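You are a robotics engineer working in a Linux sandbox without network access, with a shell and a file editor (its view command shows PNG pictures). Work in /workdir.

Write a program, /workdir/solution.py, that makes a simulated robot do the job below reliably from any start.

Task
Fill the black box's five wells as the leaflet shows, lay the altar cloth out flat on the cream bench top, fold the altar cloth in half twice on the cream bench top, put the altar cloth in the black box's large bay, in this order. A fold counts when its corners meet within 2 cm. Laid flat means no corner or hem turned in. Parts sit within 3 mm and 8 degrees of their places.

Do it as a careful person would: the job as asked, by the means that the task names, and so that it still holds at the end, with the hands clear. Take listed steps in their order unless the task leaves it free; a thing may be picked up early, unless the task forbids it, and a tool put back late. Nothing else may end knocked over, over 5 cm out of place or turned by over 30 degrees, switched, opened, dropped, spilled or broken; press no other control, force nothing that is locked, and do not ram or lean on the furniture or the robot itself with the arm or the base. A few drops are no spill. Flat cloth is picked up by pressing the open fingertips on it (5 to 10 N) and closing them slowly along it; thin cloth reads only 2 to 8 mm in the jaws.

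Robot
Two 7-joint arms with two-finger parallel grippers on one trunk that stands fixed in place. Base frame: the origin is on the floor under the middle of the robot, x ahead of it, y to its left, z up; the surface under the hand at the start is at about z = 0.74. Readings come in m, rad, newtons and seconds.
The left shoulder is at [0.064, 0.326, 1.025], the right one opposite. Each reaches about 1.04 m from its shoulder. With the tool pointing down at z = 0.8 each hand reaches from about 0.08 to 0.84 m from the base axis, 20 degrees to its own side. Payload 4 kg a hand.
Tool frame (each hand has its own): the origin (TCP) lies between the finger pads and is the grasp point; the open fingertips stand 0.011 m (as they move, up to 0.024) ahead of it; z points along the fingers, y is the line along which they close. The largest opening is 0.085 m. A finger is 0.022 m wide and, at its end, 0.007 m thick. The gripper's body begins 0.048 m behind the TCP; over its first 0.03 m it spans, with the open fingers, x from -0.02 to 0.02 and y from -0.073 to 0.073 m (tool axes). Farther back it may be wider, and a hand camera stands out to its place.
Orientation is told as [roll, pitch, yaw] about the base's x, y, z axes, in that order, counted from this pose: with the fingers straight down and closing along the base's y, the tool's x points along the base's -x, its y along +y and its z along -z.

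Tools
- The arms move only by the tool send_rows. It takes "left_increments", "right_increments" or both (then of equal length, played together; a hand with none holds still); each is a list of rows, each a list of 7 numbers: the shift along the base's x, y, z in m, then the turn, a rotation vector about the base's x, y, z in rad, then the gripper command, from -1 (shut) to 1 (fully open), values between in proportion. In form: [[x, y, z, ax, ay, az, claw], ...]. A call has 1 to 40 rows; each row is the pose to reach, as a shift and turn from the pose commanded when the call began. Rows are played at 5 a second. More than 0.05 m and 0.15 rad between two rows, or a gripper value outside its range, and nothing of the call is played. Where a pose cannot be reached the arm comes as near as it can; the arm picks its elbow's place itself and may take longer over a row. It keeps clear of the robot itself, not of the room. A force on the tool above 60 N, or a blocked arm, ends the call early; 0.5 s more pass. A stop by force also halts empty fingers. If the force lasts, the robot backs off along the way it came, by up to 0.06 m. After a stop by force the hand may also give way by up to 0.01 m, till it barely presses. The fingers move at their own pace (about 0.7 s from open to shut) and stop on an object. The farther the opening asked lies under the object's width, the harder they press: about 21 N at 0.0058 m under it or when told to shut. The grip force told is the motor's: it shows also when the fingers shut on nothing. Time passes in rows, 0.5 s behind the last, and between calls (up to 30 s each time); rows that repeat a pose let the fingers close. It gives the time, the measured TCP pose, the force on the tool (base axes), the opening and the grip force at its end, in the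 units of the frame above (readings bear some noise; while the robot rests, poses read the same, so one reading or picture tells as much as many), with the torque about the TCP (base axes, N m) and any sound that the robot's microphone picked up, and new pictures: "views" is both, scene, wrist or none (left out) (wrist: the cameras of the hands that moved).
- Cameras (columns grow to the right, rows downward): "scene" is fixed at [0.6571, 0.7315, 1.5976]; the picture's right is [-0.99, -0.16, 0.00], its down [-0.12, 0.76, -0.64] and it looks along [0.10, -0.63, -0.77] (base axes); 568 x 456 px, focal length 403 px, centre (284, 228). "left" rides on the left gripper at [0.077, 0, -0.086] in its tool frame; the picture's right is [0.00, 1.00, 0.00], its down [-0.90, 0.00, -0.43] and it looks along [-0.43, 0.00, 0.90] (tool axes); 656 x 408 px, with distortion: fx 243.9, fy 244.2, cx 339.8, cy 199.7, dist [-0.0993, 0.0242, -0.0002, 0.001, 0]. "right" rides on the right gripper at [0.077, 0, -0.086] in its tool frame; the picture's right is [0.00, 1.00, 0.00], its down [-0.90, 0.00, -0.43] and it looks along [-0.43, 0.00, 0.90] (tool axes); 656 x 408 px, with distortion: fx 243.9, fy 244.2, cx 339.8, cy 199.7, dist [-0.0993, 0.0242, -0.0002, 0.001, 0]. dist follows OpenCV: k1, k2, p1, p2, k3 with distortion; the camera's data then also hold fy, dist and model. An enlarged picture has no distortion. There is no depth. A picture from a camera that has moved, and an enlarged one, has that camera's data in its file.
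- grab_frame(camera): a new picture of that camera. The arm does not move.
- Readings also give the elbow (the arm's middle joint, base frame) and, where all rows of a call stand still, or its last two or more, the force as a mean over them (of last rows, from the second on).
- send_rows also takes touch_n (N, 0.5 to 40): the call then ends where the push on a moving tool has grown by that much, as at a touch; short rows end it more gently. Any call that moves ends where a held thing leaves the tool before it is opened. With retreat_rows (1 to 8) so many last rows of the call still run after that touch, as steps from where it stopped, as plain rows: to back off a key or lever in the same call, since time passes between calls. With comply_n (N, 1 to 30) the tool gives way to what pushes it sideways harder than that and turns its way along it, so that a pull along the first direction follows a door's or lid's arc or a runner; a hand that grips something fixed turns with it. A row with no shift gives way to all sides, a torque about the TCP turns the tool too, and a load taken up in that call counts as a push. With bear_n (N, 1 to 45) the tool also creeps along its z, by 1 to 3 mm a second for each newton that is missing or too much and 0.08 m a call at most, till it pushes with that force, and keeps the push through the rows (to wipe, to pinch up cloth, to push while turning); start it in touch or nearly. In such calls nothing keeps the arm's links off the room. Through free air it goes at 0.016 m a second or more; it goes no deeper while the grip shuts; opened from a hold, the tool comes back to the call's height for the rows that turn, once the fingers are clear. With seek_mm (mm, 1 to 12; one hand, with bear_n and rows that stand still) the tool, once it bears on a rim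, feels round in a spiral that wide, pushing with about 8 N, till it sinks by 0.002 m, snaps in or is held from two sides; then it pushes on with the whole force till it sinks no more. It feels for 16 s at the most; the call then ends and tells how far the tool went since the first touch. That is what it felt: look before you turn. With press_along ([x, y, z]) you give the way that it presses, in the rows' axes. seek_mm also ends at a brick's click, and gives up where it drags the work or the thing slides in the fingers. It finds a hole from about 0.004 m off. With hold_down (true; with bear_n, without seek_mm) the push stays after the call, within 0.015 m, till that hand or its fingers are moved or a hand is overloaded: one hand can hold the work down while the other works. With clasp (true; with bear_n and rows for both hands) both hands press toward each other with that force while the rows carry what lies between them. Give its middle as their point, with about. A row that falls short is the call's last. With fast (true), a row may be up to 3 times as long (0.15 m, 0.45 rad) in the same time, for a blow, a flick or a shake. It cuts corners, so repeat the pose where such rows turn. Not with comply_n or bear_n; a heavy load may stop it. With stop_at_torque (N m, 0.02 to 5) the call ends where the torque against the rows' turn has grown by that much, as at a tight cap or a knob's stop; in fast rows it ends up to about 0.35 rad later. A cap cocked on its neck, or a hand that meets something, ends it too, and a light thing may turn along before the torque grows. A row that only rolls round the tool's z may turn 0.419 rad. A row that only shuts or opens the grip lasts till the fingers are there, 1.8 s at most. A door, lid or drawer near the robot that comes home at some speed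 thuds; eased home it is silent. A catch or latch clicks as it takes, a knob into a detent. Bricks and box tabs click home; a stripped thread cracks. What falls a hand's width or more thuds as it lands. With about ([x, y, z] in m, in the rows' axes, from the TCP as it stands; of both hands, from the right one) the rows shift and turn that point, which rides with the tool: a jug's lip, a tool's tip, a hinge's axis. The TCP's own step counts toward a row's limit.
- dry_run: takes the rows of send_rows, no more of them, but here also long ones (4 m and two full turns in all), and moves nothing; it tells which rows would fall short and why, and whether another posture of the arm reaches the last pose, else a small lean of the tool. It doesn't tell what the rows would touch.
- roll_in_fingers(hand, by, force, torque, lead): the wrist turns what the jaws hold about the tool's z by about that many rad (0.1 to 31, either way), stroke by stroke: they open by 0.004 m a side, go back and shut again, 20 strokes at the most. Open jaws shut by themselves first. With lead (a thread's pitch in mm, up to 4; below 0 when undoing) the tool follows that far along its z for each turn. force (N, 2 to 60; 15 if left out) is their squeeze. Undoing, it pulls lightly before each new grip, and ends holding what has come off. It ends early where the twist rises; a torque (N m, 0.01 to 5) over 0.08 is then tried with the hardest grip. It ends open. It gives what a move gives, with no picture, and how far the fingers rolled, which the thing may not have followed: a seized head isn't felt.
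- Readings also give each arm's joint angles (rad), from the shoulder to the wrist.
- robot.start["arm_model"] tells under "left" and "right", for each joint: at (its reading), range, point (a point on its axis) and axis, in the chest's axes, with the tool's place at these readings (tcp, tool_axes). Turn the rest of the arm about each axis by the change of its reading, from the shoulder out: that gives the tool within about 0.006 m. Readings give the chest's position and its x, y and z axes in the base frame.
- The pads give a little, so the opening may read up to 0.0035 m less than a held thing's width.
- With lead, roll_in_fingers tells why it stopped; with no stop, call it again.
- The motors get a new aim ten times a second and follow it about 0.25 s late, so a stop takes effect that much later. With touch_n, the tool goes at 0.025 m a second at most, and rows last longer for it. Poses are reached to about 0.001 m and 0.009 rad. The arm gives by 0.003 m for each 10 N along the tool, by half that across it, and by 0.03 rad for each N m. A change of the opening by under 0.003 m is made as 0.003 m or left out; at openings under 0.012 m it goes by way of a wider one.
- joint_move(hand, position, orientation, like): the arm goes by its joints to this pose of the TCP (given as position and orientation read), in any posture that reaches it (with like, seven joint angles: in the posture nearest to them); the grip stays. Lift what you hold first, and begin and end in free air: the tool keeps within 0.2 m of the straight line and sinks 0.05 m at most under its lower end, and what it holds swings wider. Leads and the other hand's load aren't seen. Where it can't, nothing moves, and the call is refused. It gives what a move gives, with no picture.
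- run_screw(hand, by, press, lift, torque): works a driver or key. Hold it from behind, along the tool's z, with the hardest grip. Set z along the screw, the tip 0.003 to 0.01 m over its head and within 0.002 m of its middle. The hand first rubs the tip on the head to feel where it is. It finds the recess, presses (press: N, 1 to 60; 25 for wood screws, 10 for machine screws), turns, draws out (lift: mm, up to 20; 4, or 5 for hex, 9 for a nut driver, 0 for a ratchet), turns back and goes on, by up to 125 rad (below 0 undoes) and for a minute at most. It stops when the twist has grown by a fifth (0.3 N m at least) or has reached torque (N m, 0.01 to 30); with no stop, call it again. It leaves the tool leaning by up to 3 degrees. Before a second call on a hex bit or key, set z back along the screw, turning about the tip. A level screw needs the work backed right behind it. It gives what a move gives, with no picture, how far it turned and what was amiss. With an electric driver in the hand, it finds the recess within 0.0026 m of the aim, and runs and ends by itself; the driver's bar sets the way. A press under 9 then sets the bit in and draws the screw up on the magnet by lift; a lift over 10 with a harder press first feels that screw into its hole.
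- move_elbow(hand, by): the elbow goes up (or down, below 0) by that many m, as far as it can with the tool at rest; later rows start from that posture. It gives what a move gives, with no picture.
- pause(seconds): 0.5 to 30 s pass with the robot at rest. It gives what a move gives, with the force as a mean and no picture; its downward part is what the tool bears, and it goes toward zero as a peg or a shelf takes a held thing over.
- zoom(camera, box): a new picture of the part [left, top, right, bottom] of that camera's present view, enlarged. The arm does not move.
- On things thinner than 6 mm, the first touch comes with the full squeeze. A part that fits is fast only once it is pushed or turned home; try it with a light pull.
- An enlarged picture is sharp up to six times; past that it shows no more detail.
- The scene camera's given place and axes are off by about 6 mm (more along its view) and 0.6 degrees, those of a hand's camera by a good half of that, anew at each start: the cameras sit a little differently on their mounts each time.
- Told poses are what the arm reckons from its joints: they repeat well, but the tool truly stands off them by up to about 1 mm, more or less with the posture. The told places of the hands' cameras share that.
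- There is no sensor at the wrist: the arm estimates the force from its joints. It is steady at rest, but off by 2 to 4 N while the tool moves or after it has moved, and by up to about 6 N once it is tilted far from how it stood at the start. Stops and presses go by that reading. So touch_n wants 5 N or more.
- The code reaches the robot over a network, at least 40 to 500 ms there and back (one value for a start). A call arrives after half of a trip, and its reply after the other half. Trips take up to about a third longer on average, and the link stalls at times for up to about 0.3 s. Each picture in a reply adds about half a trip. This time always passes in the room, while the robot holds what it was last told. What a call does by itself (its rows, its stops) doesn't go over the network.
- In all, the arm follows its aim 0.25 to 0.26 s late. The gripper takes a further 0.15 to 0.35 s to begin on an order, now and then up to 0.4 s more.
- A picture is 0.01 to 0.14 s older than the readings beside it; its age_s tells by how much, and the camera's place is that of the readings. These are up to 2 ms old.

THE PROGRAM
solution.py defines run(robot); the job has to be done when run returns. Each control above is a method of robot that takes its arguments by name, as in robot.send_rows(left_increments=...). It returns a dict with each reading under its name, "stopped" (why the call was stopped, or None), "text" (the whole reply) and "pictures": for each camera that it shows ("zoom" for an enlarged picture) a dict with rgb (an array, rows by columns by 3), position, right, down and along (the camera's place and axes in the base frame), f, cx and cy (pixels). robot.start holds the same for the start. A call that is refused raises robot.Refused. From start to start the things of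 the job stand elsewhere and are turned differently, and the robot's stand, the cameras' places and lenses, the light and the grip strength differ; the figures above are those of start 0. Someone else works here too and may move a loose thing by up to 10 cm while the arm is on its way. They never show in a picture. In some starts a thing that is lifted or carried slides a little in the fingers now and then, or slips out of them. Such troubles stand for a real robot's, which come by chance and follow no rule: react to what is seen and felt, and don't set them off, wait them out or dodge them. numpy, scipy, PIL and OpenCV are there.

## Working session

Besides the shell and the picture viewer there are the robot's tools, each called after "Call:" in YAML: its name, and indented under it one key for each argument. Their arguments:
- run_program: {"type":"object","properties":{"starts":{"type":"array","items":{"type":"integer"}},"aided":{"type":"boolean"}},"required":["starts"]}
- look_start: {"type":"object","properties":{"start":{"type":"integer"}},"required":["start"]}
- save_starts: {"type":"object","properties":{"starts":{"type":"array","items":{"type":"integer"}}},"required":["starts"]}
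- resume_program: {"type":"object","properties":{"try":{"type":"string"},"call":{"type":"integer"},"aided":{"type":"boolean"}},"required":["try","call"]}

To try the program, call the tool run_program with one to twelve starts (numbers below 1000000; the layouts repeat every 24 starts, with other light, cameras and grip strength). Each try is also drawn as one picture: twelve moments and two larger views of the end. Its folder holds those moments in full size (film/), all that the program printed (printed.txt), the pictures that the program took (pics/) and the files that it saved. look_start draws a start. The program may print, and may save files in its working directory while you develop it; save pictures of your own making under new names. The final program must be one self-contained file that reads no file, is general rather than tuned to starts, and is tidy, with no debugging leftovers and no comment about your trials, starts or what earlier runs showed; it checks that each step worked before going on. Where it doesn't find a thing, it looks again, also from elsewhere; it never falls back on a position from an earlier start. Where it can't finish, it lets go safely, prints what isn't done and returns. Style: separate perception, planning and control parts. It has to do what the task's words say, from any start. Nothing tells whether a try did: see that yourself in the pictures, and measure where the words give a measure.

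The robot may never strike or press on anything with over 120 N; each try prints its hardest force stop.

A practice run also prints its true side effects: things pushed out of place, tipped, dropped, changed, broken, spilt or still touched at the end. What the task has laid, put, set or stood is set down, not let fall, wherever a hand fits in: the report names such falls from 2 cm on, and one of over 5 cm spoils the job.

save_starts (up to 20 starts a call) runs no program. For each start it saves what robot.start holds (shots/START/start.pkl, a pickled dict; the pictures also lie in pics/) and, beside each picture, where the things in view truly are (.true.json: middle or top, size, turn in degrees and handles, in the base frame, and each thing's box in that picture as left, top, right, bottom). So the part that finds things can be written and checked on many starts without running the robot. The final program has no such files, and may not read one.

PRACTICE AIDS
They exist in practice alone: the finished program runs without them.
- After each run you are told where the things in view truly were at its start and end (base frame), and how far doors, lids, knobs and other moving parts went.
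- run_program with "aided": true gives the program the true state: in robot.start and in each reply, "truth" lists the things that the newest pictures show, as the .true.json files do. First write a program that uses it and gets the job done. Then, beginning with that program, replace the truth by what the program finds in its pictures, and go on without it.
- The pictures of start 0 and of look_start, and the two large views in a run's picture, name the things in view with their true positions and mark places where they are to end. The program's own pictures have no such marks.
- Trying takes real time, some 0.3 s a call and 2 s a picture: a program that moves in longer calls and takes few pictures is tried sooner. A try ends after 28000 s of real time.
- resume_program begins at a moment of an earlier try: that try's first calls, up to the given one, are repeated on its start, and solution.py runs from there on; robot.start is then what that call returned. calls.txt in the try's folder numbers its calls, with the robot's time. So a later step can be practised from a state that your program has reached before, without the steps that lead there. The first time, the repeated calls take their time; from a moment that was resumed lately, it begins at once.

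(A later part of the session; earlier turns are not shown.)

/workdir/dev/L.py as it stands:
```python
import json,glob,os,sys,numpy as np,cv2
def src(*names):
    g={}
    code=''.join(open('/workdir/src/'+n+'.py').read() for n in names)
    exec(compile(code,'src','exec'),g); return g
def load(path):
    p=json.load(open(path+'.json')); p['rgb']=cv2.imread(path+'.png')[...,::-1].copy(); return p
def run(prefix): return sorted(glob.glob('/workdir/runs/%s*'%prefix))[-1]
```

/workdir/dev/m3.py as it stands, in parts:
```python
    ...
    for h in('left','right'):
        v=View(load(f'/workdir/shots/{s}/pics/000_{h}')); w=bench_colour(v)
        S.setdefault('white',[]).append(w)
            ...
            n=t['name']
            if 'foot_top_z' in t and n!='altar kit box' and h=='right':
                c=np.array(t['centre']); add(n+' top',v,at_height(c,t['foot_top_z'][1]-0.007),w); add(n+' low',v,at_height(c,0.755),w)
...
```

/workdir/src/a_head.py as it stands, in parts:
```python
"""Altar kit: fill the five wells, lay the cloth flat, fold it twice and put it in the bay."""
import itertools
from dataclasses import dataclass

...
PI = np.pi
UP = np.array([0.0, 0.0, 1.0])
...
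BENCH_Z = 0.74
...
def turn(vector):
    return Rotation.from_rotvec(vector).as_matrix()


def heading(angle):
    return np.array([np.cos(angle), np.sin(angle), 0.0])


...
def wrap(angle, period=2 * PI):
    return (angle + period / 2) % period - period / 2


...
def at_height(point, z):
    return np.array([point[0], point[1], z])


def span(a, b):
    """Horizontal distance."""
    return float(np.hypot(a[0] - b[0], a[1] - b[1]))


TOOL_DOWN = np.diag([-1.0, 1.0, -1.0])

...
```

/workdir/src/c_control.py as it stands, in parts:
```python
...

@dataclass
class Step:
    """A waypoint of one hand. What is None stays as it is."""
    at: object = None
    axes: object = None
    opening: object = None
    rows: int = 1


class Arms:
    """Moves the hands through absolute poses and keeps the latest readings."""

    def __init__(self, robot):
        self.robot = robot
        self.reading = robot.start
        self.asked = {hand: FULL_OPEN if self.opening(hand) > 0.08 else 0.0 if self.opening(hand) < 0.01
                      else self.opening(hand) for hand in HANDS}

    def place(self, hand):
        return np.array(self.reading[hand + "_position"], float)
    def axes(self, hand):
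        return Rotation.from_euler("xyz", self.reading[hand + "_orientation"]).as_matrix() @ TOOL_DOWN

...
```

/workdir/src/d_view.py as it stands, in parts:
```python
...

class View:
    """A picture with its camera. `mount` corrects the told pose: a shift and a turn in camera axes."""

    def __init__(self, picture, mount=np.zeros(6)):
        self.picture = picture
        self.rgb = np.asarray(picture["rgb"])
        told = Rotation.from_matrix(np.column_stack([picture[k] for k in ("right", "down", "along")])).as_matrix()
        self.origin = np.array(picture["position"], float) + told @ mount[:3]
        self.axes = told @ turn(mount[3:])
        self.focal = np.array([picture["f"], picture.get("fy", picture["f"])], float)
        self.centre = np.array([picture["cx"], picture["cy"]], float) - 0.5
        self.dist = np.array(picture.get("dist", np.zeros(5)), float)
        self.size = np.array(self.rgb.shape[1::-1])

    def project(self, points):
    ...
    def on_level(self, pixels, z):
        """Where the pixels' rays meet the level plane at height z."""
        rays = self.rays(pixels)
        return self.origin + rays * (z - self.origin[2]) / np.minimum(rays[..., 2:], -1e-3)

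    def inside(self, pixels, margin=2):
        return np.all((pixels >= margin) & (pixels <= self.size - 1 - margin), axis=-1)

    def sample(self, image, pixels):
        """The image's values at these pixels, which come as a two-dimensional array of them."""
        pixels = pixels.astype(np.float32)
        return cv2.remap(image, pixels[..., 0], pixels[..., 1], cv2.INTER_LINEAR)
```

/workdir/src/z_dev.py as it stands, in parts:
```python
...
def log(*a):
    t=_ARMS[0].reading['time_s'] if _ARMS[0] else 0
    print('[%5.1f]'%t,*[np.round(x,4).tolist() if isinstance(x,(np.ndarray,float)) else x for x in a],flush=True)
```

```bash
cd /workdir; python3 - <<'EOF'
s=open('src/d_view.py').read()
s=s.replace('''class View:
    """A picture with its camera. `mount` corrects the told pose: a shift and a turn in camera axes."""

    def __init__(self, picture, mount=np.zeros(6)):
        self.picture = picture
''','''# Colours as bounds on (log red/green, log blue/green, brightness), all relative to the bench top.
COLOURS = {
    "bench": ((-0.07, 0.07), (-0.09, 0.09), (0.55, 9)),
    "dark": ((-0.3, 0.3), (-0.2, 0.45), (0, 0.45)),
    "red": ((0.55, 9), (-0.5, 0.5), (0.25, 9)),
    "yellow": ((-0.2, 0.26), (-9, -0.62), (0.4, 9)),
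    "green": ((-9, -0.14), (-0.6, 0.1), (0.25, 9)),
    "cork": ((0.16, 0.5), (-0.9, -0.34), (0.4, 9)),
    "pink": ((0.09, 0.5), (-0.04, 0.3), (0.42, 9)),
    "blue": ((-9, -0.03), (0.42, 9), (0.15, 9)),
    "purple": ((0.12, 0.9), (0.4, 9), (0.12, 9)),
    "gold": ((-0.1, 0.5), (-9, -0.15), (0.3, 9)),
}


def bench_colour(rgb):
    """The colour of the lit bench top in a picture that shows much of it."""
    rgb = np.asarray(rgb)[::4, ::4].reshape(-1, 3).astype(float)
    red, green, blue = rgb.T
    pale = rgb[(blue > 0.6 * red) & (blue < 0.99 * red) & (green > 0.8 * red) & (green > 90)]
    if len(pale) < 200:
        return np.array([215.0, 205.0, 180.0])
    return np.median(pale[pale[:, 1] >= np.percentile(pale[:, 1], 55)], axis=0)


def shades(rgb, white):
    logs = np.log((rgb.astype(np.float32) + 4) / (white + 4).astype(np.float32))
    return logs[..., 0] - logs[..., 1], logs[..., 2] - logs[..., 1], np.exp(logs.max(-1))


def coloured(shade, *names):
    return np.any([np.all([(low < part) & (part < high) for part, (low, high) in zip(shade, COLOURS[name])], 0)
                   for name in names], 0)


def disc(radius):
    return cv2.getStructuringElement(cv2.MORPH_ELLIPSE, (2 * int(radius) + 1,) * 2)


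def tidied(mask, specks, holes):
    """The mask without specks and holes up to these radii."""
    mask = cv2.morphologyEx(mask.astype(np.uint8), cv2.MORPH_OPEN, disc(specks))
    return cv2.morphologyEx(mask, cv2.MORPH_CLOSE, disc(holes)) > 0


def blobs(mask, least=1):
    """The mask's connected pieces as arrays of (column, row), the largest first."""
    count, labels, stats, _ = cv2.connectedComponentsWithStats(mask.astype(np.uint8))
    pieces = []
    for label in sorted(range(1, count), key=lambda k: -stats[k, 4]):
        left, top, width, height, area = stats[label]
        if area >= least:
            pieces.append(np.argwhere(labels[top:top + height, left:left + width] == label)[:, ::-1] + [left, top])
    return pieces


class View:
    """A picture with its camera. `mount` corrects the told pose: a shift and a turn in camera axes."""

    def __init__(self, picture, mount=np.zeros(6), white=None):
        self.picture, self.white = picture, white
''')
s+='''
    def pixel_size(self, point):
        return float((point - self.origin) @ self.axes[:, 2]) / self.focal[0]

    @functools.cached_property
    def shade(self):
        return shades(cv2.GaussianBlur(self.rgb.astype(np.float32), (0, 0), 0.8), self.white)

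    def mask(self, *names):
        return coloured(self.shade, *names)
'''
open('src/d_view.py','w').write(s)
s=open('src/a_head.py').read()
s=s.replace('import itertools\nfrom dataclasses import dataclass','import functools\nimport itertools\nfrom dataclasses import dataclass')
s=s.replace('''TOOL_DOWN =''','''@dataclass
class Frame:
    """A level frame: a point, and the bearing of its first axis."""
    origin: np.ndarray
    yaw: float

    def point(self, ahead, left, z):
        return at_height(self.origin + ahead * heading(self.yaw) + left * heading(self.yaw + PI / 2), z)

    def local(self, points):
        """(ahead, left) of these points."""
        return (np.asarray(points) - self.origin) @ np.column_stack([heading(self.yaw), heading(self.yaw + PI / 2)])

    def grid(self, aheads, lefts, z):
        return (at_height(self.origin, z) + np.asarray(aheads)[:, None, None] * heading(self.yaw)
                + np.asarray(lefts)[None, :, None] * heading(self.yaw + PI / 2))


TOOL_DOWN =''')
open('src/a_head.py','w').write(s)
EOF
cat > src/e_kit.py <<'EOF'

# ======================================================================================
# Perception: the bench, the box and the parts
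# ======================================================================================

def find_bench(views):
    """The frame on the bench's front edge, nearest to the robot and heading into the bench."""
    points, inward = [], []
    for view in views:
        top = tidied(view.mask("bench"), 3, 2)
        pieces = blobs(top, 4000)
        if not pieces:
            continue
        top = np.zeros(top.shape, np.float32)
        top[tuple(np.vstack(pieces).T[::-1])] = 1
        smooth = cv2.GaussianBlur(top, (0, 0), 3)
        rim = np.argwhere((top > 0) & (cv2.erode(top, disc(1)) == 0))
        slope = np.stack([np.gradient(smooth, axis=axis)[tuple(rim.T)] for axis in (1, 0)], -1)
        slope /= np.linalg.norm(slope, axis=1, keepdims=True) + 1e-9
        rim = rim[:, ::-1].astype(float)
        lit = view.sample(view.mask("dark").astype(np.float32), (rim - 7 * slope)[None])[0] < 0.5
        rim, slope = rim[lit], slope[lit]
        along = view.on_level(rim + 2 * slope[:, ::-1] * [1, -1], BENCH_Z) - view.on_level(rim, BENCH_Z)
        points.append(view.on_level(rim - 0.5 * slope, BENCH_Z))
        inward.append(np.arctan2(along[:, 1], along[:, 0]) - PI / 2)
    if not points:
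        return None
    points, inward = np.vstack(points), np.concatenate(inward)
    best = np.zeros(len(points), bool)
    for yaw in np.arange(-1.3, 1.3, 0.01):
        facing = np.abs(wrap(inward - yaw)) < 0.3
        depth = points @ heading(yaw)
        counts, bins = np.histogram(depth[facing], np.arange(0.25, 0.9, 0.004))
        fits = facing & (np.abs(depth - bins[np.argmax(counts[1:] + counts[:-1]) + 1]) < 0.005)
        if fits.sum() > best.sum():
            best, rough = fits, yaw
    if best.sum() < 150:
        return None
    local = Frame(np.zeros(3), rough).local(points[best])
    slope, depth = np.polyfit(local[:, 1], local[:, 0], 1)
    return Frame(depth * heading(rough - slope), rough - slope)


# The box in the frame of the emblem on the bay's floor; the first axis heads for the wells.
BOX_TOP, BAY_FLOOR, EMBLEM_Z = 0.774, 0.744, 0.745
BOX_HALF, BOX_END, BAY_HALF, WELL_ROW = 0.107, 0.159, 0.102, 0.131
STAR_RING, STAR_PHASE = 0.0505, -0.008


def stars_of(box):
    angles = STAR_PHASE + np.arange(7) * 2 * PI / 7
    return np.array([box.point(STAR_RING * np.cos(a), STAR_RING * np.sin(a), EMBLEM_Z) for a in angles])


def box_clearance(box, points):
    """How far these points lie outside the box's outline."""
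    local = box.local(points) - [(BOX_END - BOX_HALF) / 2, 0]
    beyond = np.abs(local) - [(BOX_END + BOX_HALF) / 2, BOX_HALF]
    return np.linalg.norm(np.maximum(beyond, 0), axis=-1) + np.minimum(beyond.max(-1), 0)


def gold_marks(view):
    """The gold spots that lie on a dark ground: their pixels and their areas on the bay's floor."""
    warmth = cv2.GaussianBlur(view.rgb.astype(np.float32), (0, 0), 0.7) @ np.float32([1, 0, -1]) / view.white[0]
    dark, marks = view.mask("dark"), []
    for piece in blobs(view.mask("gold") & (warmth > 0.1), 4):
        low, high = piece.min(0) - 4, piece.max(0) + 5
        if not (view.inside(low, 0) and view.inside(high, 0)):
            continue
        window = np.s_[low[1]:high[1], low[0]:high[0]]
        own = np.zeros(dark[window].shape, np.uint8)
        own[tuple((piece - low).T[::-1])] = 1
        near = cv2.dilate(own, disc(1)) > 0
        ring = (cv2.dilate(own, disc(4)) > 0) & ~(cv2.dilate(own, disc(2)) > 0)
        if dark[window][ring].mean() > 0.75:
            weight = np.clip(warmth[window][near] - 0.02, 0, None)
            pixel = weight @ np.argwhere(near)[:, ::-1] / weight.sum() + low
            corner = view.on_level(pixel + np.array([[0, 0], [1, 0], [0, 1]]), EMBLEM_Z)
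            marks.append((pixel, len(piece) * abs(np.cross(corner[1] - corner[0], corner[2] - corner[0])[2])))
    return marks


def find_box(view):
    """The box's frame and the pixels of the stars that gave it, by number; or None."""
    marks = gold_marks(view)
    pixels = np.array([pixel for pixel, area in marks if 4e-6 < area < 1.3e-4]).reshape(-1, 2)
    if len(pixels) < 4:
        return None
    seen, best = view.on_level(pixels, EMBLEM_Z), None
    for moon in [view.on_level(pixel, EMBLEM_Z) for pixel, area in marks if 5e-4 < area < 2.2e-3]:
        near = np.linalg.norm(seen - moon, axis=1) < 0.078
        if near.sum() < 4:
            continue
        for yaw in np.arange(-PI, PI, 0.1):
            box = Frame(moon + 0.0125 * heading(yaw), yaw)
            gaps = np.linalg.norm(stars_of(box)[:, None] - seen[near], axis=-1)
            misfit = np.minimum(gaps.min(1), 0.008).sum()
            if best is None or misfit < best[0]:
                best = misfit, box
    if best is None:
        return None
    box = best[1]
    for limit in (0.008, 0.003):
        gaps = np.linalg.norm(stars_of(box)[:, None] - seen, axis=-1)
        numbers = np.flatnonzero(gaps.min(1) < limit)
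        if len(numbers) < 4:
            return None
        matches = gaps.argmin(1)[numbers]
        fit = least_squares(lambda x: (stars_of(Frame(at_height(x, EMBLEM_Z), x[2]))[numbers] - seen[matches]).ravel(),
                            [*box.origin[:2], box.yaw])
        box = Frame(at_height(fit.x, EMBLEM_Z), fit.x[2])
    return box, dict(zip(numbers, pixels[matches]))


def fit_mount(sightings, box):
    """The camera's true seat on the hand, from sightings (picture, stars) of the box at rest.
    Returns it with the misfit in metres."""
    def misfits(x):
        stars, parts = stars_of(Frame(at_height(x[6:], EMBLEM_Z), x[8])), []
        for picture, seen in sightings:
            view = View(picture, x[:6])
            parts.append((view.project(stars[list(seen)]) - list(seen.values())).ravel() * view.pixel_size(stars[0]))
        return np.r_[np.concatenate(parts), 0.0005 * x[:3] / 0.004, 0.0005 * x[3:6] / 0.006]

    fit = least_squares(misfits, np.r_[np.zeros(6), box.origin[:2], box.yaw], x_scale=0.001)
    return fit.x[:6], float(np.sqrt(np.mean(fit.fun[:-6] ** 2)))


@dataclass(frozen=True)
class Part:
    """A part of the kit: its colours, the (radius, height) rings of what has these colours,
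    its size, and its well's place along the row."""
    name: str
    colours: tuple
    rings: tuple
    width: float
    height: float
    well: float
    sides: int = 0

    @functools.cached_property
    def outline(self):
        count = self.sides or 24
        angles = (np.arange(count) + 0.5) * 2 * PI / count
        return np.array([[r * np.sin(a), r * np.cos(a), z] for r, z in self.rings for a in angles])


# In the leaflet's order.
PARTS = (
    Part("votive candle", ("red",), ((0.016, 0), (0.016, 0.052)), 0.032, 0.058, 0.0808),
    Part("moon oil bottle", ("blue",), ((0.013, 0), (0.013, 0.048), (0.007, 0.06)), 0.026, 0.078, 0.0387),
    Part("rose salt jar", ("cork", "pink"), ((0.0145, 0), (0.0145, 0.046), (0.013, 0.062)), 0.030, 0.062, -0.0024),
    Part("jade point", ("green",), ((0.0139, 0), (0.0139, 0.056), (0.001, 0.072)), 0.024, 0.072, -0.0433, 6),
    Part("incense tube", ("yellow",), ((0.013, 0), (0.013, 0.065)), 0.026, 0.065, -0.0824),
)
RAYS = np.array([[np.cos(a), np.sin(a)] for a in np.arange(32) * PI / 16])


@dataclass
class Pose:
    """Where a part is: the middle of its foot, and its axes with the third toward its top.
    The second axis stands square to two of a prism's faces."""
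    foot: np.ndarray
    axes: np.ndarray
    misfit: float = 0.0

    @property
    def upright(self):
        return self.axes[2, 2] > 0.9

    def along(self, height):
        return self.foot + height * self.axes[:, 2]


def part_blobs(view, part):
    """The pixel groups that have the part's colours and could be it by their size."""
    size = view.pixel_size(view.on_level(view.size / 2 - [0, view.size[1] / 6], BENCH_Z + 0.04))
    size = np.clip(size, 0.1 / view.focal[0], 0.5 / view.focal[0])
    mask = tidied(view.mask(*part.colours), max(1, 0.0008 / size), 0.003 / size)
    bridged = tidied(mask, 0, 0.012 / size) if part.colours == ("blue",) else mask
    key = view.mask(part.colours[0])
    pieces = [piece[mask[tuple(piece.T[::-1])]] for piece in blobs(bridged, 8e-5 / size ** 2)]
    return [piece for piece in pieces if key[tuple(piece.T[::-1])].sum() > 4e-5 / size ** 2]


def fit_outline(view, part, piece, pose_of, guess, prior=None):
    """Fit the pose pose_of(x) so that the part's outline touches the piece's from all sides."""
    extent = (piece @ RAYS.T).max(0) + 0.5
    size = view.pixel_size(pose_of(np.asarray(guess)).along(part.height / 2))

    def misfits(x):
        pose = pose_of(x[:-1])
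        model = (view.project(pose.foot + part.outline @ pose.axes.T) @ RAYS.T).max(0)
        return np.r_[(extent - model) * size - x[-1], x[-1], prior(x[:-1]) if prior else []]

    fit = least_squares(misfits, [*guess, 0], loss="soft_l1", f_scale=0.0004, x_scale=0.001, max_nfev=40)
    pose = pose_of(fit.x[:-1])
    pose.misfit = float(np.mean(np.abs(fit.fun[:len(RAYS)] + fit.x[-1])))
    return pose


def fit_standing(view, part, piece, floor=BENCH_Z):
    middle = view.on_level(piece.mean(0), floor + part.height / 2)
    fits = [fit_outline(view, part, piece,
                        lambda x: Pose(at_height(x, floor), turn(UP * (yaw + 30 * x[2] * bool(part.sides)))),
                        [*middle[:2], 0.0]) for yaw in ((0, 0.35, 0.7) if part.sides else (0,))]
    return min(fits, key=lambda pose: pose.misfit)
EOF
cd dev; cat > m4.py <<'EOF'
from L import *
import time
globals().update(src('a_head','d_view','e_kit'))
for s in range(24):
    t0=time.time(); vs=[]
    for h in('left','right'):
        p=load(f'/workdir/shots/{s}/pics/000_{h}'); vs.append(View(p,white=bench_colour(p['rgb'])))
    T={t['name']:t for t in json.load(open(f'/workdir/shots/{s}/pics/000_right.true.json'))['things']}
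    b=find_bench(vs); t1=time.time()
    o='%2d bench '%s+('None' if b is None else '%.3f %5.1f'%(np.linalg.norm(b.origin),np.degrees(b.yaw)))
    r=find_box(vs[1])
    if r: o+=' box %s %4.1f n%d'%(((r[0].origin-T["black box's large bay"]['top'])[:2]*1000).round(),np.degrees(r[0].yaw)-T['altar kit box']['yaw'],len(r[1]))
    for P in PARTS:
        c=sorted([fit_standing(vs[1],P,q) for q in part_blobs(vs[1],P)],key=lambda p:p.misfit)
        o+=' | '+','.join('%.0f/%.1f'%(span(p.foot,T[P.name]['centre'])*1000,p.misfit*1000) for p in c[:2])
    print(o,'%.1f %.1f'%(t1-t0,time.time()-t1))
EOF
python3 m4.py
```

```text
 0 bench 0.489  -0.1 | 2/1.9 | 5/10.8 | 5/2.3 | 1/2.2 | 1/2.9,161/8.6 0.2 0.1
 1 bench 0.541   0.0 | 5/0.8 | 11/10.5 | 4/1.6,297/17.2 | 3/1.7 | 2/3.6,200/9.3 0.2 0.2
 2 bench 0.541  -0.3 | 6/0.8 | 6/11.0 | 3/1.9,262/14.7 | 1/2.7 | 1/3.4,243/8.5 0.2 0.2
 3 bench 0.540   0.3 | 818/5.8 | 1108/11.9,50/16.8 | 8/1.4,731/11.8 | 12/1.6,1018/14.2 | 781/14.2 0.1 0.3
 4 bench 0.537  -0.1 | 2/1.7 | 2/11.0 | 13/2.6 | 5/1.8 | 7/2.8,192/8.6 0.2 0.1
 5 bench 0.538  -0.1 | 3/0.9 | 10/11.1 | 1/1.3 | 3/2.7 | 1/2.0,190/12.3 0.1 0.1
 6 bench 0.493  -0.6 | 8/0.7 | 3/9.9 | 6/1.2 | 4/1.0 | 7/1.5,238/6.1 0.2 0.1
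 7 bench 0.539   0.2 | 6/1.5 | 10/10.9 | 5/1.5 | 1/2.2 | 4/2.7,143/8.0 0.1 0.1
 8 bench 0.488  -0.1 | 8/0.7 | 13/11.4 | 5/2.0,65/11.2 | 2/1.4 | 5/1.6,190/7.8 0.2 0.2
 9 bench 0.493  -0.2 | 6/1.2 | 13/10.5 | 4/1.8,261/6.0 | 4/1.9 | 5/2.6,211/7.0 0.2 0.1
10 bench 0.538  -0.5 | 4/1.2 | 10/12.2 | 4/1.6,269/13.3 | 2/2.3 | 2/2.7,149/10.6 0.2 0.2
11 bench 0.486   0.2 | 2/1.2 | 6/10.9 | 3/1.6 | 1/1.1 | 1/2.1,269/9.0 0.1 0.1
12 bench 0.492   0.1 | 9/1.1 | 11/10.1 | 4/2.2 | 5/1.3 | 5/3.4,258/6.6 0.1 0.1
13 bench 0.487  -0.2 | 4/0.8 | 6/11.6 | 4/1.6,261/17.0 | 7/2.2 | 4/2.2,197/9.5 0.2 0.2
14 bench 0.537   0.7 | 819/3.7 | 1085/12.4,45/14.9 | 11/1.6,760/12.5 | 15/1.1,1020/18.8 | 13/2.7,659/17.3 0.1 0.2
15 bench 0.489   0.3 | 8/0.9 | 12/10.4 | 7/1.4 | 6/1.4,635/17.8 | 7/1.3,180/10.9 0.2 0.2
16 bench 0.535 -44.6 | 7/0.7 | 38/16.2 | 2/1.0 | 8/1.4 | 3/2.0,235/10.7 0.1 0.1
17 bench 0.538   0.4 | 5/0.8 | 6/10.3 | 4/2.4 | 0/1.6,501/18.3 | 1/2.5,199/8.1 0.2 0.2
18 bench 0.487  -0.1 | 3/1.8 | 2/9.8 | 10/2.5,240/6.8 | 5/1.7 | 7/3.3,197/5.4 0.1 0.2
19 bench 0.492  -0.0 | 7/1.2 | 17/12.7 | 6/1.8 | 6/0.8 | 5/2.2,178/5.8 0.1 0.2
20 bench 0.538  -0.0 | 6/1.0 | 13/10.6 | 4/1.3 | 4/1.3 | 3/1.8,201/9.1 0.2 0.1
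21 bench 0.536   0.1 | 3/1.0 | 6/10.3 | 4/2.0,298/10.1 | 2/2.2 | 3/2.8,222/8.6 0.1 0.2
22 bench 0.537  -0.0 | 6/1.1 | 10/10.3 | 6/2.2 | 4/0.9,614/18.2 | 7/1.5,172/10.5 0.2 0.2
23 bench 0.539   0.4 | 10/0.9 | 22/12.4 | 11/1.2 | 9/0.7 | 7/2.8,205/9.9 0.1 0.2
```

```bash
cd /workdir/dev; cat > m5.py <<'EOF'
from L import *
globals().update(src('a_head','d_view','e_kit'))
rows=[]
COL={'bench':(255,255,255),'dark':(60,60,60),'red':(0,0,255),'yellow':(0,255,255),'green':(0,255,0),'cork':(0,128,255),'pink':(200,150,255),'blue':(255,0,0),'purple':(200,0,150)}
def paint(v):
    o=np.full(v.rgb.shape,130,np.uint8)
    for k,c in COL.items(): o[v.mask(k)]=c
    return o
if __name__=='__main__':
  for f,box in (('/workdir/shots/6/pics/000_right',(150,130,450,330)),(run('035')+'/pics/008_right',(130,100,580,310)),(run('035')+'/pics/025_right',(0,0,600,260))):
    p=load(f); v=View(p,white=bench_colour(p['rgb'])); print(v.white,[(np.round(a),round(b*1e6)) for a,b in gold_marks(v)])
    o=np.hstack([x[box[1]:box[3],box[0]:box[2]] for x in(v.rgb[...,::-1],paint(v))]); rows.append(cv2.resize(o,None,fx=1600/o.shape[1],fy=1600/o.shape[1],interpolation=cv2.INTER_NEAREST))
  cv2.imwrite('/workdir/tmp/a.png',np.vstack(rows))
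EOF
python3 m5.py
```

```text
[214. 193. 164.] [(array([336., 258.]), 2345), (array([399., 379.]), 1224), (array([444., 367.]), 981), (array([301., 259.]), 86), (array([309., 242.]), 67), (array([313., 275.]), 69), (array([333., 237.]), 48), (array([518.,  12.]), 12), (array([351., 267.]), 30), (array([ 59., 214.]), 23), (array([291., 214.]), 18), (array([ 67., 224.]), 25), (array([318., 213.]), 14)]
[238. 217. 183.] [(array([309., 139.]), 2121), (array([643., 115.]), 104), (array([346., 169.]), 78), (array([362., 137.]), 78), (array([346., 106.]), 74), (array([629., 102.]), 70), (array([311., 177.]), 54), (array([643., 103.]), 62), (array([312.,  99.]), 53), (array([285., 121.]), 51), (array([618.,  80.]), 58), (array([284., 156.]), 42), (array([622.,  84.]), 23), (array([638., 130.]), 18), (array([630.,  79.]), 14), (array([613.,  99.]), 13), (array([642., 126.]), 12), (array([646., 136.]), 12), (array([638.,  85.]), 10), (array([634.,  97.]), 9), (array([635., 108.]), 9), (array([638., 136.]), 7)]
[243. 223. 187.] [(array([315.,  47.]), 2133), (array([284., 113.]), 215), (array([350., 136.]), 98), (array([378., 146.]), 67), (array([323., 126.]), 58), (array([345.,  85.]), 77), (array([365., 142.]), 51), (array([371.,  66.]), 76), (array([302.,  77.]), 57), (array([364.,  38.]), 81), (array([255., 103.]), 34), (array([297.,  25.]), 59), (array([282.,  49.]), 45), (array([335., 130.]), 30), (array([333.,  21.]), 56), (array([619., 234.]), 31), (array([624., 255.]), 13)]
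```

View /workdir/tmp/a.png

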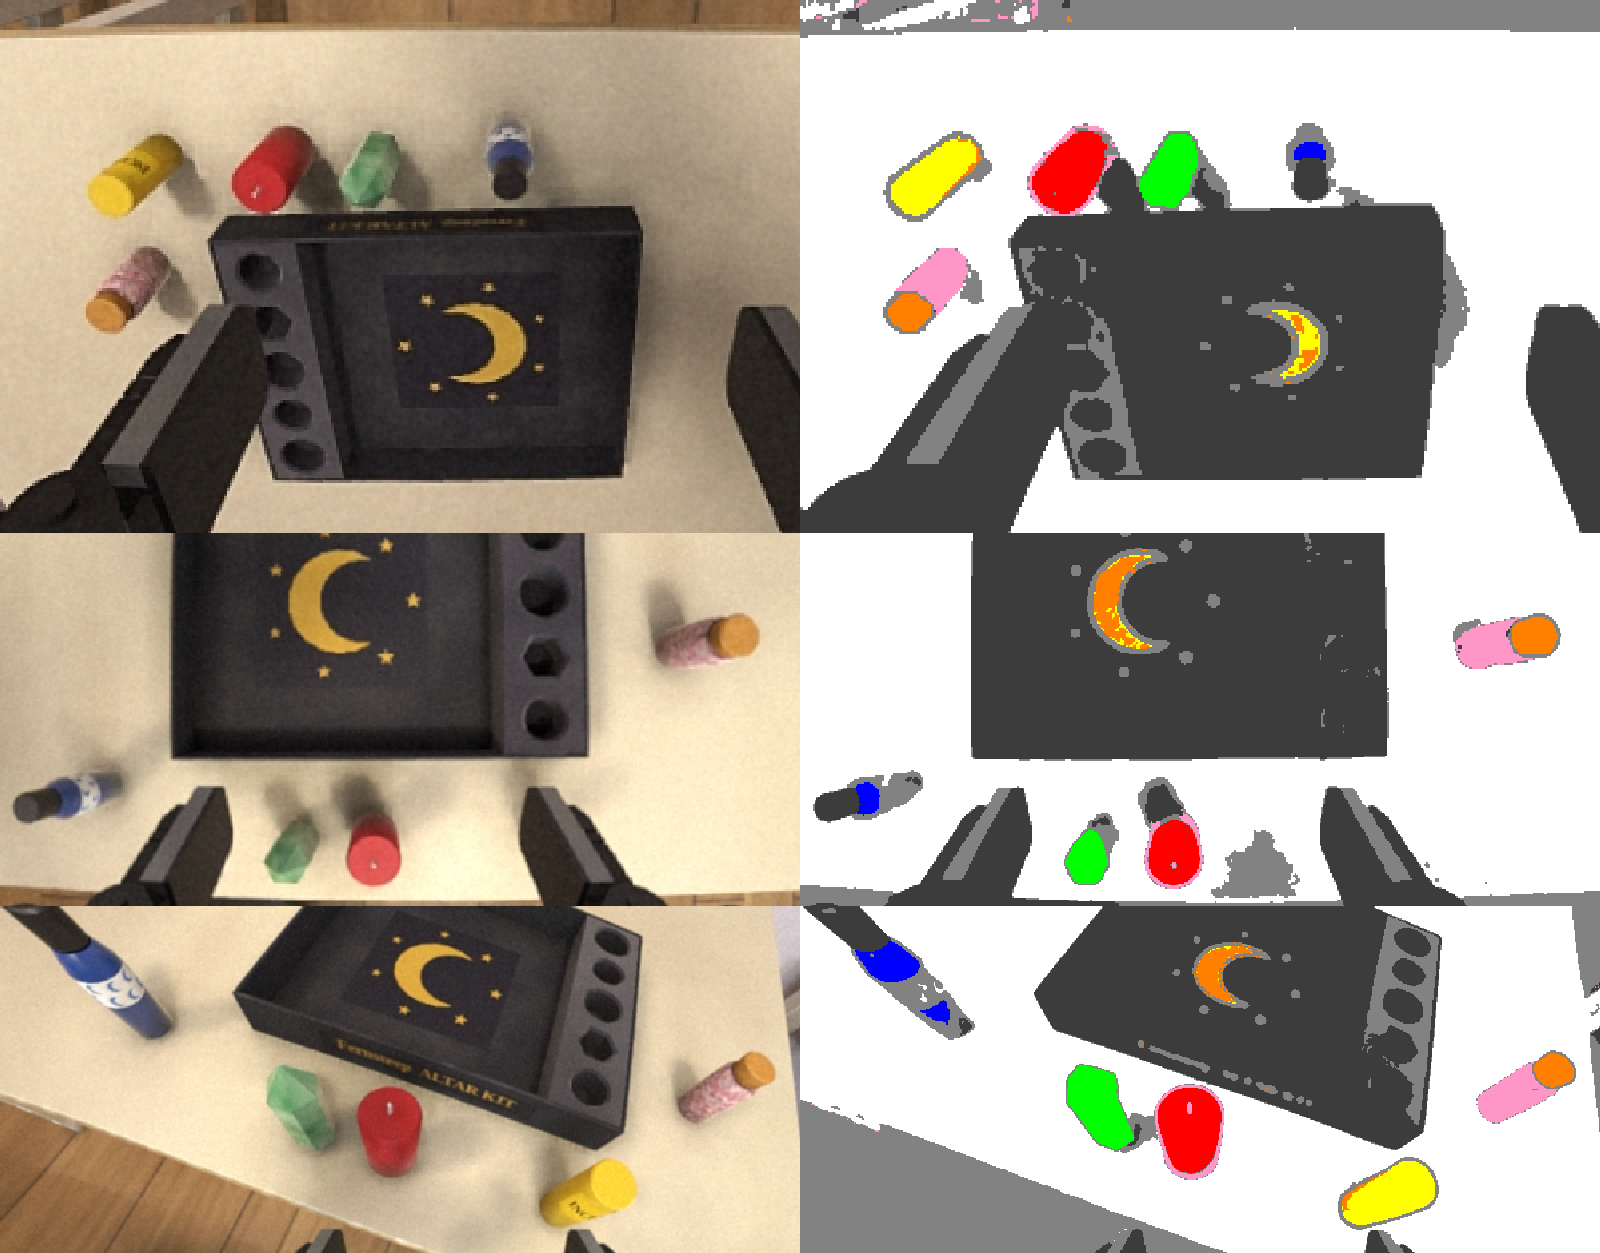

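```bash
cd /workdir; python3 - <<'EOF'
s=open('src/e_kit.py').read()
a=s.index('def gold_marks'); b=s.index('def find_box')
s=s[:a]+'''def gold_marks(view):
    """The gold spots that lie on a dark ground: their pixels and their areas on the bay's floor."""
    light = cv2.GaussianBlur(view.rgb.astype(np.float32), (0, 0), 0.6) @ np.float32([0.7, 0.3, 0]) / view.white[0]
    marks = []
    for piece in blobs((light > 0.36) & view.mask("gold"), 3):
        low, high = piece.min(0) - 5, piece.max(0) + 6
        if not (view.inside(low, 0) and view.inside(high, 0)):
            continue
        window = light[low[1]:high[1], low[0]:high[0]]
        own = np.zeros(window.shape, np.uint8)
        own[tuple((piece - low).T[::-1])] = 1
        near = cv2.dilate(own, disc(2)) > 0
        ground = window[(cv2.dilate(own, disc(4)) > 0) & ~near]
        if np.percentile(ground, 85) < min(0.36, 0.65 * window[near].max()):
            weight = np.clip(window[near] - np.median(ground) - 0.03, 0, None)
            pixel = weight @ np.argwhere(near)[:, ::-1] / weight.sum() + low
            corner = view.on_level(pixel + np.array([[0, 0], [1, 0], [0, 1]]), EMBLEM_Z)
            marks.append((pixel, len(piece) * abs(np.cross(corner[1] - corner[0], corner[2] - corner[0])[2])))
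    return marks


'''+s[b:]
s=s.replace('5e-4 < area < 2.2e-3','9e-4 < area < 2.8e-3')
s=s.replace('''    bridged = tidied(mask, 0, 0.012 / size) if part.colours == ("blue",) else mask
    key = view.mask(part.colours[0])
    pieces = [piece[mask[tuple(piece.T[::-1])]] for piece in blobs(bridged, 8e-5 / size ** 2)]
    return [piece for piece in pieces if key''','''    key = view.mask(part.colours[0])
    return [piece for piece in blobs(mask, 8e-5 / size ** 2) if key''')
s=s.replace('((0.013, 0), (0.013, 0.048), (0.007, 0.06))','((0.013, 0.038), (0.013, 0.048), (0.008, 0.058))')
s=s.replace('middle = view.on_level(piece.mean(0), floor + part.height / 2)','middle = view.on_level(piece.mean(0), floor + part.outline[:, 2].mean())')
open('src/e_kit.py','w').write(s)
s=open('src/d_view.py').read()
s=s.replace('"gold": ((-0.1, 0.5), (-9, -0.15), (0.3, 9))','"gold": ((-0.1, 0.5), (-9, 0.0), (0.3, 9))').replace('"dark": ((-0.3, 0.3), (-0.2, 0.45), (0, 0.45))','"dark": ((-0.3, 0.3), (-0.2, 0.45), (0, 0.4))')
open('src/d_view.py','w').write(s)
EOF
cd dev; python3 m4.py; cat > m6.py <<'EOF'
from L import *
globals().update(src('a_head','d_view','e_kit'))
R=run('035')+'/pics/'
names=['005_right','008_right','009_zoom','012_right','015_right','018_right','025_right','031_right','035_right']
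w=bench_colour(load(R+names[0])['rgb']); S=[]
for n in names:
    v=View(load(R+n),white=w); r=find_box(v); print(n,r and (r[0].origin.round(4),np.degrees(r[0].yaw).round(2),len(r[1])))
    if r: S.append((v.picture,r[1])); box=r[0]
for sel in (S,[S[i] for i in(0,1,3,4)]):
    m,e=fit_mount(sel,box); print((m[:3]*1000).round(2),np.degrees(m[3:]).round(2),e)
    for n in names:
        v=View(load(R+n),m,w); r=find_box(v); print(n,r and (r[0].origin.round(4),np.degrees(r[0].yaw).round(2),len(r[1])))
print(find_bench([View(load(R+'005_right'),m,w)]),find_bench([View(load(R+'008_right'),m,w)]))
EOF
python3 m6.py
```

```text
 0 bench 0.489  -0.1 box [-3.  2.]  0.1 n4 | 2/1.9 | 3/6.8 | 5/2.3 | 1/2.2 | 1/2.9,161/8.6 0.1 0.1
 1 bench 0.541   0.0 box [ 1. -1.] -1.0 n7 | 5/0.8 | 1/5.1 | 4/1.6,297/17.1 | 3/1.7 | 2/3.6,200/9.3 0.1 0.1
 2 bench 0.541  -0.3 box [-0. -1.] -0.4 n7 | 6/0.8 | 2/6.4 | 3/1.9,262/14.7 | 1/2.7 | 1/3.4,243/8.5 0.1 0.1
 3 bench 0.540   0.4 | 818/5.8 | 20/5.6,1082/21.7 | 8/1.4,731/11.7 | 12/1.6,1018/14.1 | 781/14.2 0.1 0.2
 4 bench 0.537  -0.1 box [-8.  4.] -0.1 n5 | 2/1.7 | 6/6.6 | 13/2.6 | 5/1.8 | 7/2.8,192/8.6 0.1 0.1
 5 bench 0.538  -0.1 box [-1.  3.]  0.6 n4 | 3/0.9 | 3/5.3 | 1/1.3 | 3/2.7 | 1/2.0,190/12.3 0.1 0.2
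 6 bench 0.493  -0.6 box [ 1. -4.] -0.5 n7 | 8/0.7 | 5/6.2 | 6/1.2 | 4/1.0 | 7/1.5,238/6.1 0.1 0.1
 7 bench 0.539   0.2 box [2. 1.]  1.1 n6 | 6/1.5 | 1/5.9 | 5/1.5 | 1/2.2 | 4/2.7,143/8.0 0.1 0.1
 8 bench 0.488  -0.1 box [ 2. -5.]  0.3 n5 | 8/0.7 | 3/5.1 | 5/2.0,65/11.2 | 3/1.4 | 5/1.6,190/7.8 0.1 0.1
 9 bench 0.493  -0.2 box [3. 1.] -0.6 n7 | 6/1.2 | 5/5.4 | 4/1.8,261/6.0 | 4/1.9 | 5/2.6,211/7.0 0.1 0.1
10 bench 0.538  -0.5 box [-3. -0.]  0.7 n6 | 4/1.2 | 2/5.9 | 4/1.6,269/13.2 | 2/2.3 | 2/2.7,149/10.6 0.1 0.1
11 bench 0.486   0.2 box [-2.  1.] -0.4 n7 | 2/1.2 | 3/6.4 | 3/1.6 | 1/1.1 | 1/2.1,269/9.0 0.1 0.1
12 bench 0.492   0.1 box [ 4. -1.] -0.4 n7 | 9/1.1 | 4/5.5 | 4/2.2 | 5/1.3 | 5/3.4,258/6.6 0.1 0.1
13 bench 0.487  -0.2 box [-7. -3.]  0.6 n7 | 4/0.8 | 7/6.3 | 4/1.6,261/17.0 | 7/2.1 | 4/2.2,197/9.5 0.1 0.1
14 bench 0.538   0.6 | 819/3.7 | 19/4.4,1056/23.2 | 11/1.6,760/12.4 | 15/1.1,1023/18.7 | 13/2.7,659/17.3 0.1 0.2
15 bench 0.489   0.3 box [5. 2.] -0.1 n4 | 8/0.9 | 5/5.6 | 7/1.4 | 6/1.4,635/17.7 | 7/1.3,180/10.9 0.1 0.2
16 bench 0.535 -44.6 box [7. 3.] -0.2 n6 | 7/0.7 | 15/6.6 | 2/1.0 | 8/1.4 | 3/2.0,235/10.7 0.1 0.1
17 bench 0.538   0.4 box [-2.  0.] -0.0 n7 | 5/0.8 | 2/5.9 | 4/2.4 | 0/1.6,501/18.1 | 1/2.5,199/8.1 0.2 0.2
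18 bench 0.487  -0.1 box [-6.  3.] -0.3 n7 | 3/1.8 | 7/6.2 | 10/2.5,240/6.8 | 5/1.7 | 7/3.3,197/5.4 0.1 0.2
19 bench 0.492  -0.0 box [3. 2.]  0.3 n7 | 7/1.2 | 4/6.1 | 6/1.8 | 6/0.8 | 5/2.2,178/5.8 0.1 0.2
20 bench 0.538  -0.0 box [2. 4.] -0.2 n7 | 6/1.0 | 4/5.0 | 4/1.3 | 4/1.3 | 3/1.8,201/9.1 0.2 0.2
21 bench 0.536   0.1 box [-2.  3.] -0.1 n7 | 3/1.0 | 5/6.2 | 4/1.9,298/10.0 | 3/2.2 | 3/2.8,222/8.6 0.2 0.2
22 bench 0.537  -0.0 box [-0. -6.]  0.1 n7 | 6/1.1 | 4/4.9 | 6/2.2 | 4/0.9,614/18.0 | 7/1.5,172/10.5 0.1 0.1
23 bench 0.539   0.4 box [10.  0.]  0.1 n5 | 10/0.9 | 9/5.5 | 11/1.2 | 9/0.7 | 7/2.8,205/9.9 0.1 0.1
005_right (array([ 0.6973, -0.3383,  0.745 ]), np.float64(-89.55), 7)
008_right (array([ 0.6983, -0.3389,  0.745 ]), np.float64(-89.59), 7)
009_zoom (array([ 0.6981, -0.3389,  0.745 ]), np.float64(-89.5), 7)
012_right (array([ 0.7015, -0.3413,  0.745 ]), np.float64(-89.48), 7)
015_right (array([ 0.6997, -0.3348,  0.745 ]), np.float64(-89.59), 7)
018_right (array([ 0.6977, -0.3391,  0.745 ]), np.float64(-89.5), 7)
025_right (array([ 0.6961, -0.3412,  0.745 ]), np.float64(-89.61), 7)
031_right (array([ 0.697 , -0.3455,  0.745 ]), np.float64(-89.71), 7)
035_right (array([ 0.6955, -0.3429,  0.745 ]), np.float64(-89.67), 7)
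[-0.68 -1.44 -4.37] [ 0.18 -0.07 -0.07] 0.00020156838906429508
005_right (array([ 0.7019, -0.3374,  0.745 ]), np.float64(-89.5), 7)
008_right (array([ 0.7019, -0.3374,  0.745 ]), np.float64(-89.52), 7)
009_zoom (array([ 0.7016, -0.3374,  0.745 ]), np.float64(-89.43), 7)
012_right (array([ 0.7017, -0.3372,  0.745 ]), np.float64(-89.42), 7)
015_right (array([ 0.702 , -0.3374,  0.745 ]), np.float64(-89.52), 7)
018_right (array([ 0.702 , -0.3375,  0.745 ]), np.float64(-89.41), 7)
025_right (array([ 0.702 , -0.3377,  0.745 ]), np.float64(-89.53), 7)
031_right (array([ 0.7017, -0.3375,  0.745 ]), np.float64(-89.51), 7)
035_right (array([ 0.7018, -0.3376,  0.745 ]), np.float64(-89.51), 7)
[-0.41 -1.24 -3.9 ] [ 0.22 -0.11 -0.07] 0.0001804656101292943
005_right (array([ 0.7018, -0.3374,  0.745 ]), np.float64(-89.51), 7)
008_right (array([ 0.7018, -0.3375,  0.745 ]), np.float64(-89.53), 7)
009_zoom (array([ 0.7015, -0.3375,  0.745 ]), np.float64(-89.44), 7)
012_right (array([ 0.7018, -0.3373,  0.745 ]), np.float64(-89.43), 7)
015_right (array([ 0.7019, -0.3373,  0.745 ]), np.float64(-89.53), 7)
018_right (array([ 0.7019, -0.3376,  0.745 ]), np.float64(-89.41), 7)
025_right (array([ 0.7018, -0.3379,  0.745 ]), np.float64(-89.54), 7)
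031_right (array([ 0.7016, -0.338 ,  0.745 ]), np.float64(-89.48), 7)
035_right (array([ 0.7016, -0.3379,  0.745 ]), np.float64(-89.5), 7)
Frame(origin=array([ 0.49104675, -0.00186183,  0.        ]), yaw=np.float64(-0.0037915410751427833)) Frame(origin=array([ 0.49129567, -0.00170702,  0.        ]), yaw=np.float64(-0.0034745113210477067))
```

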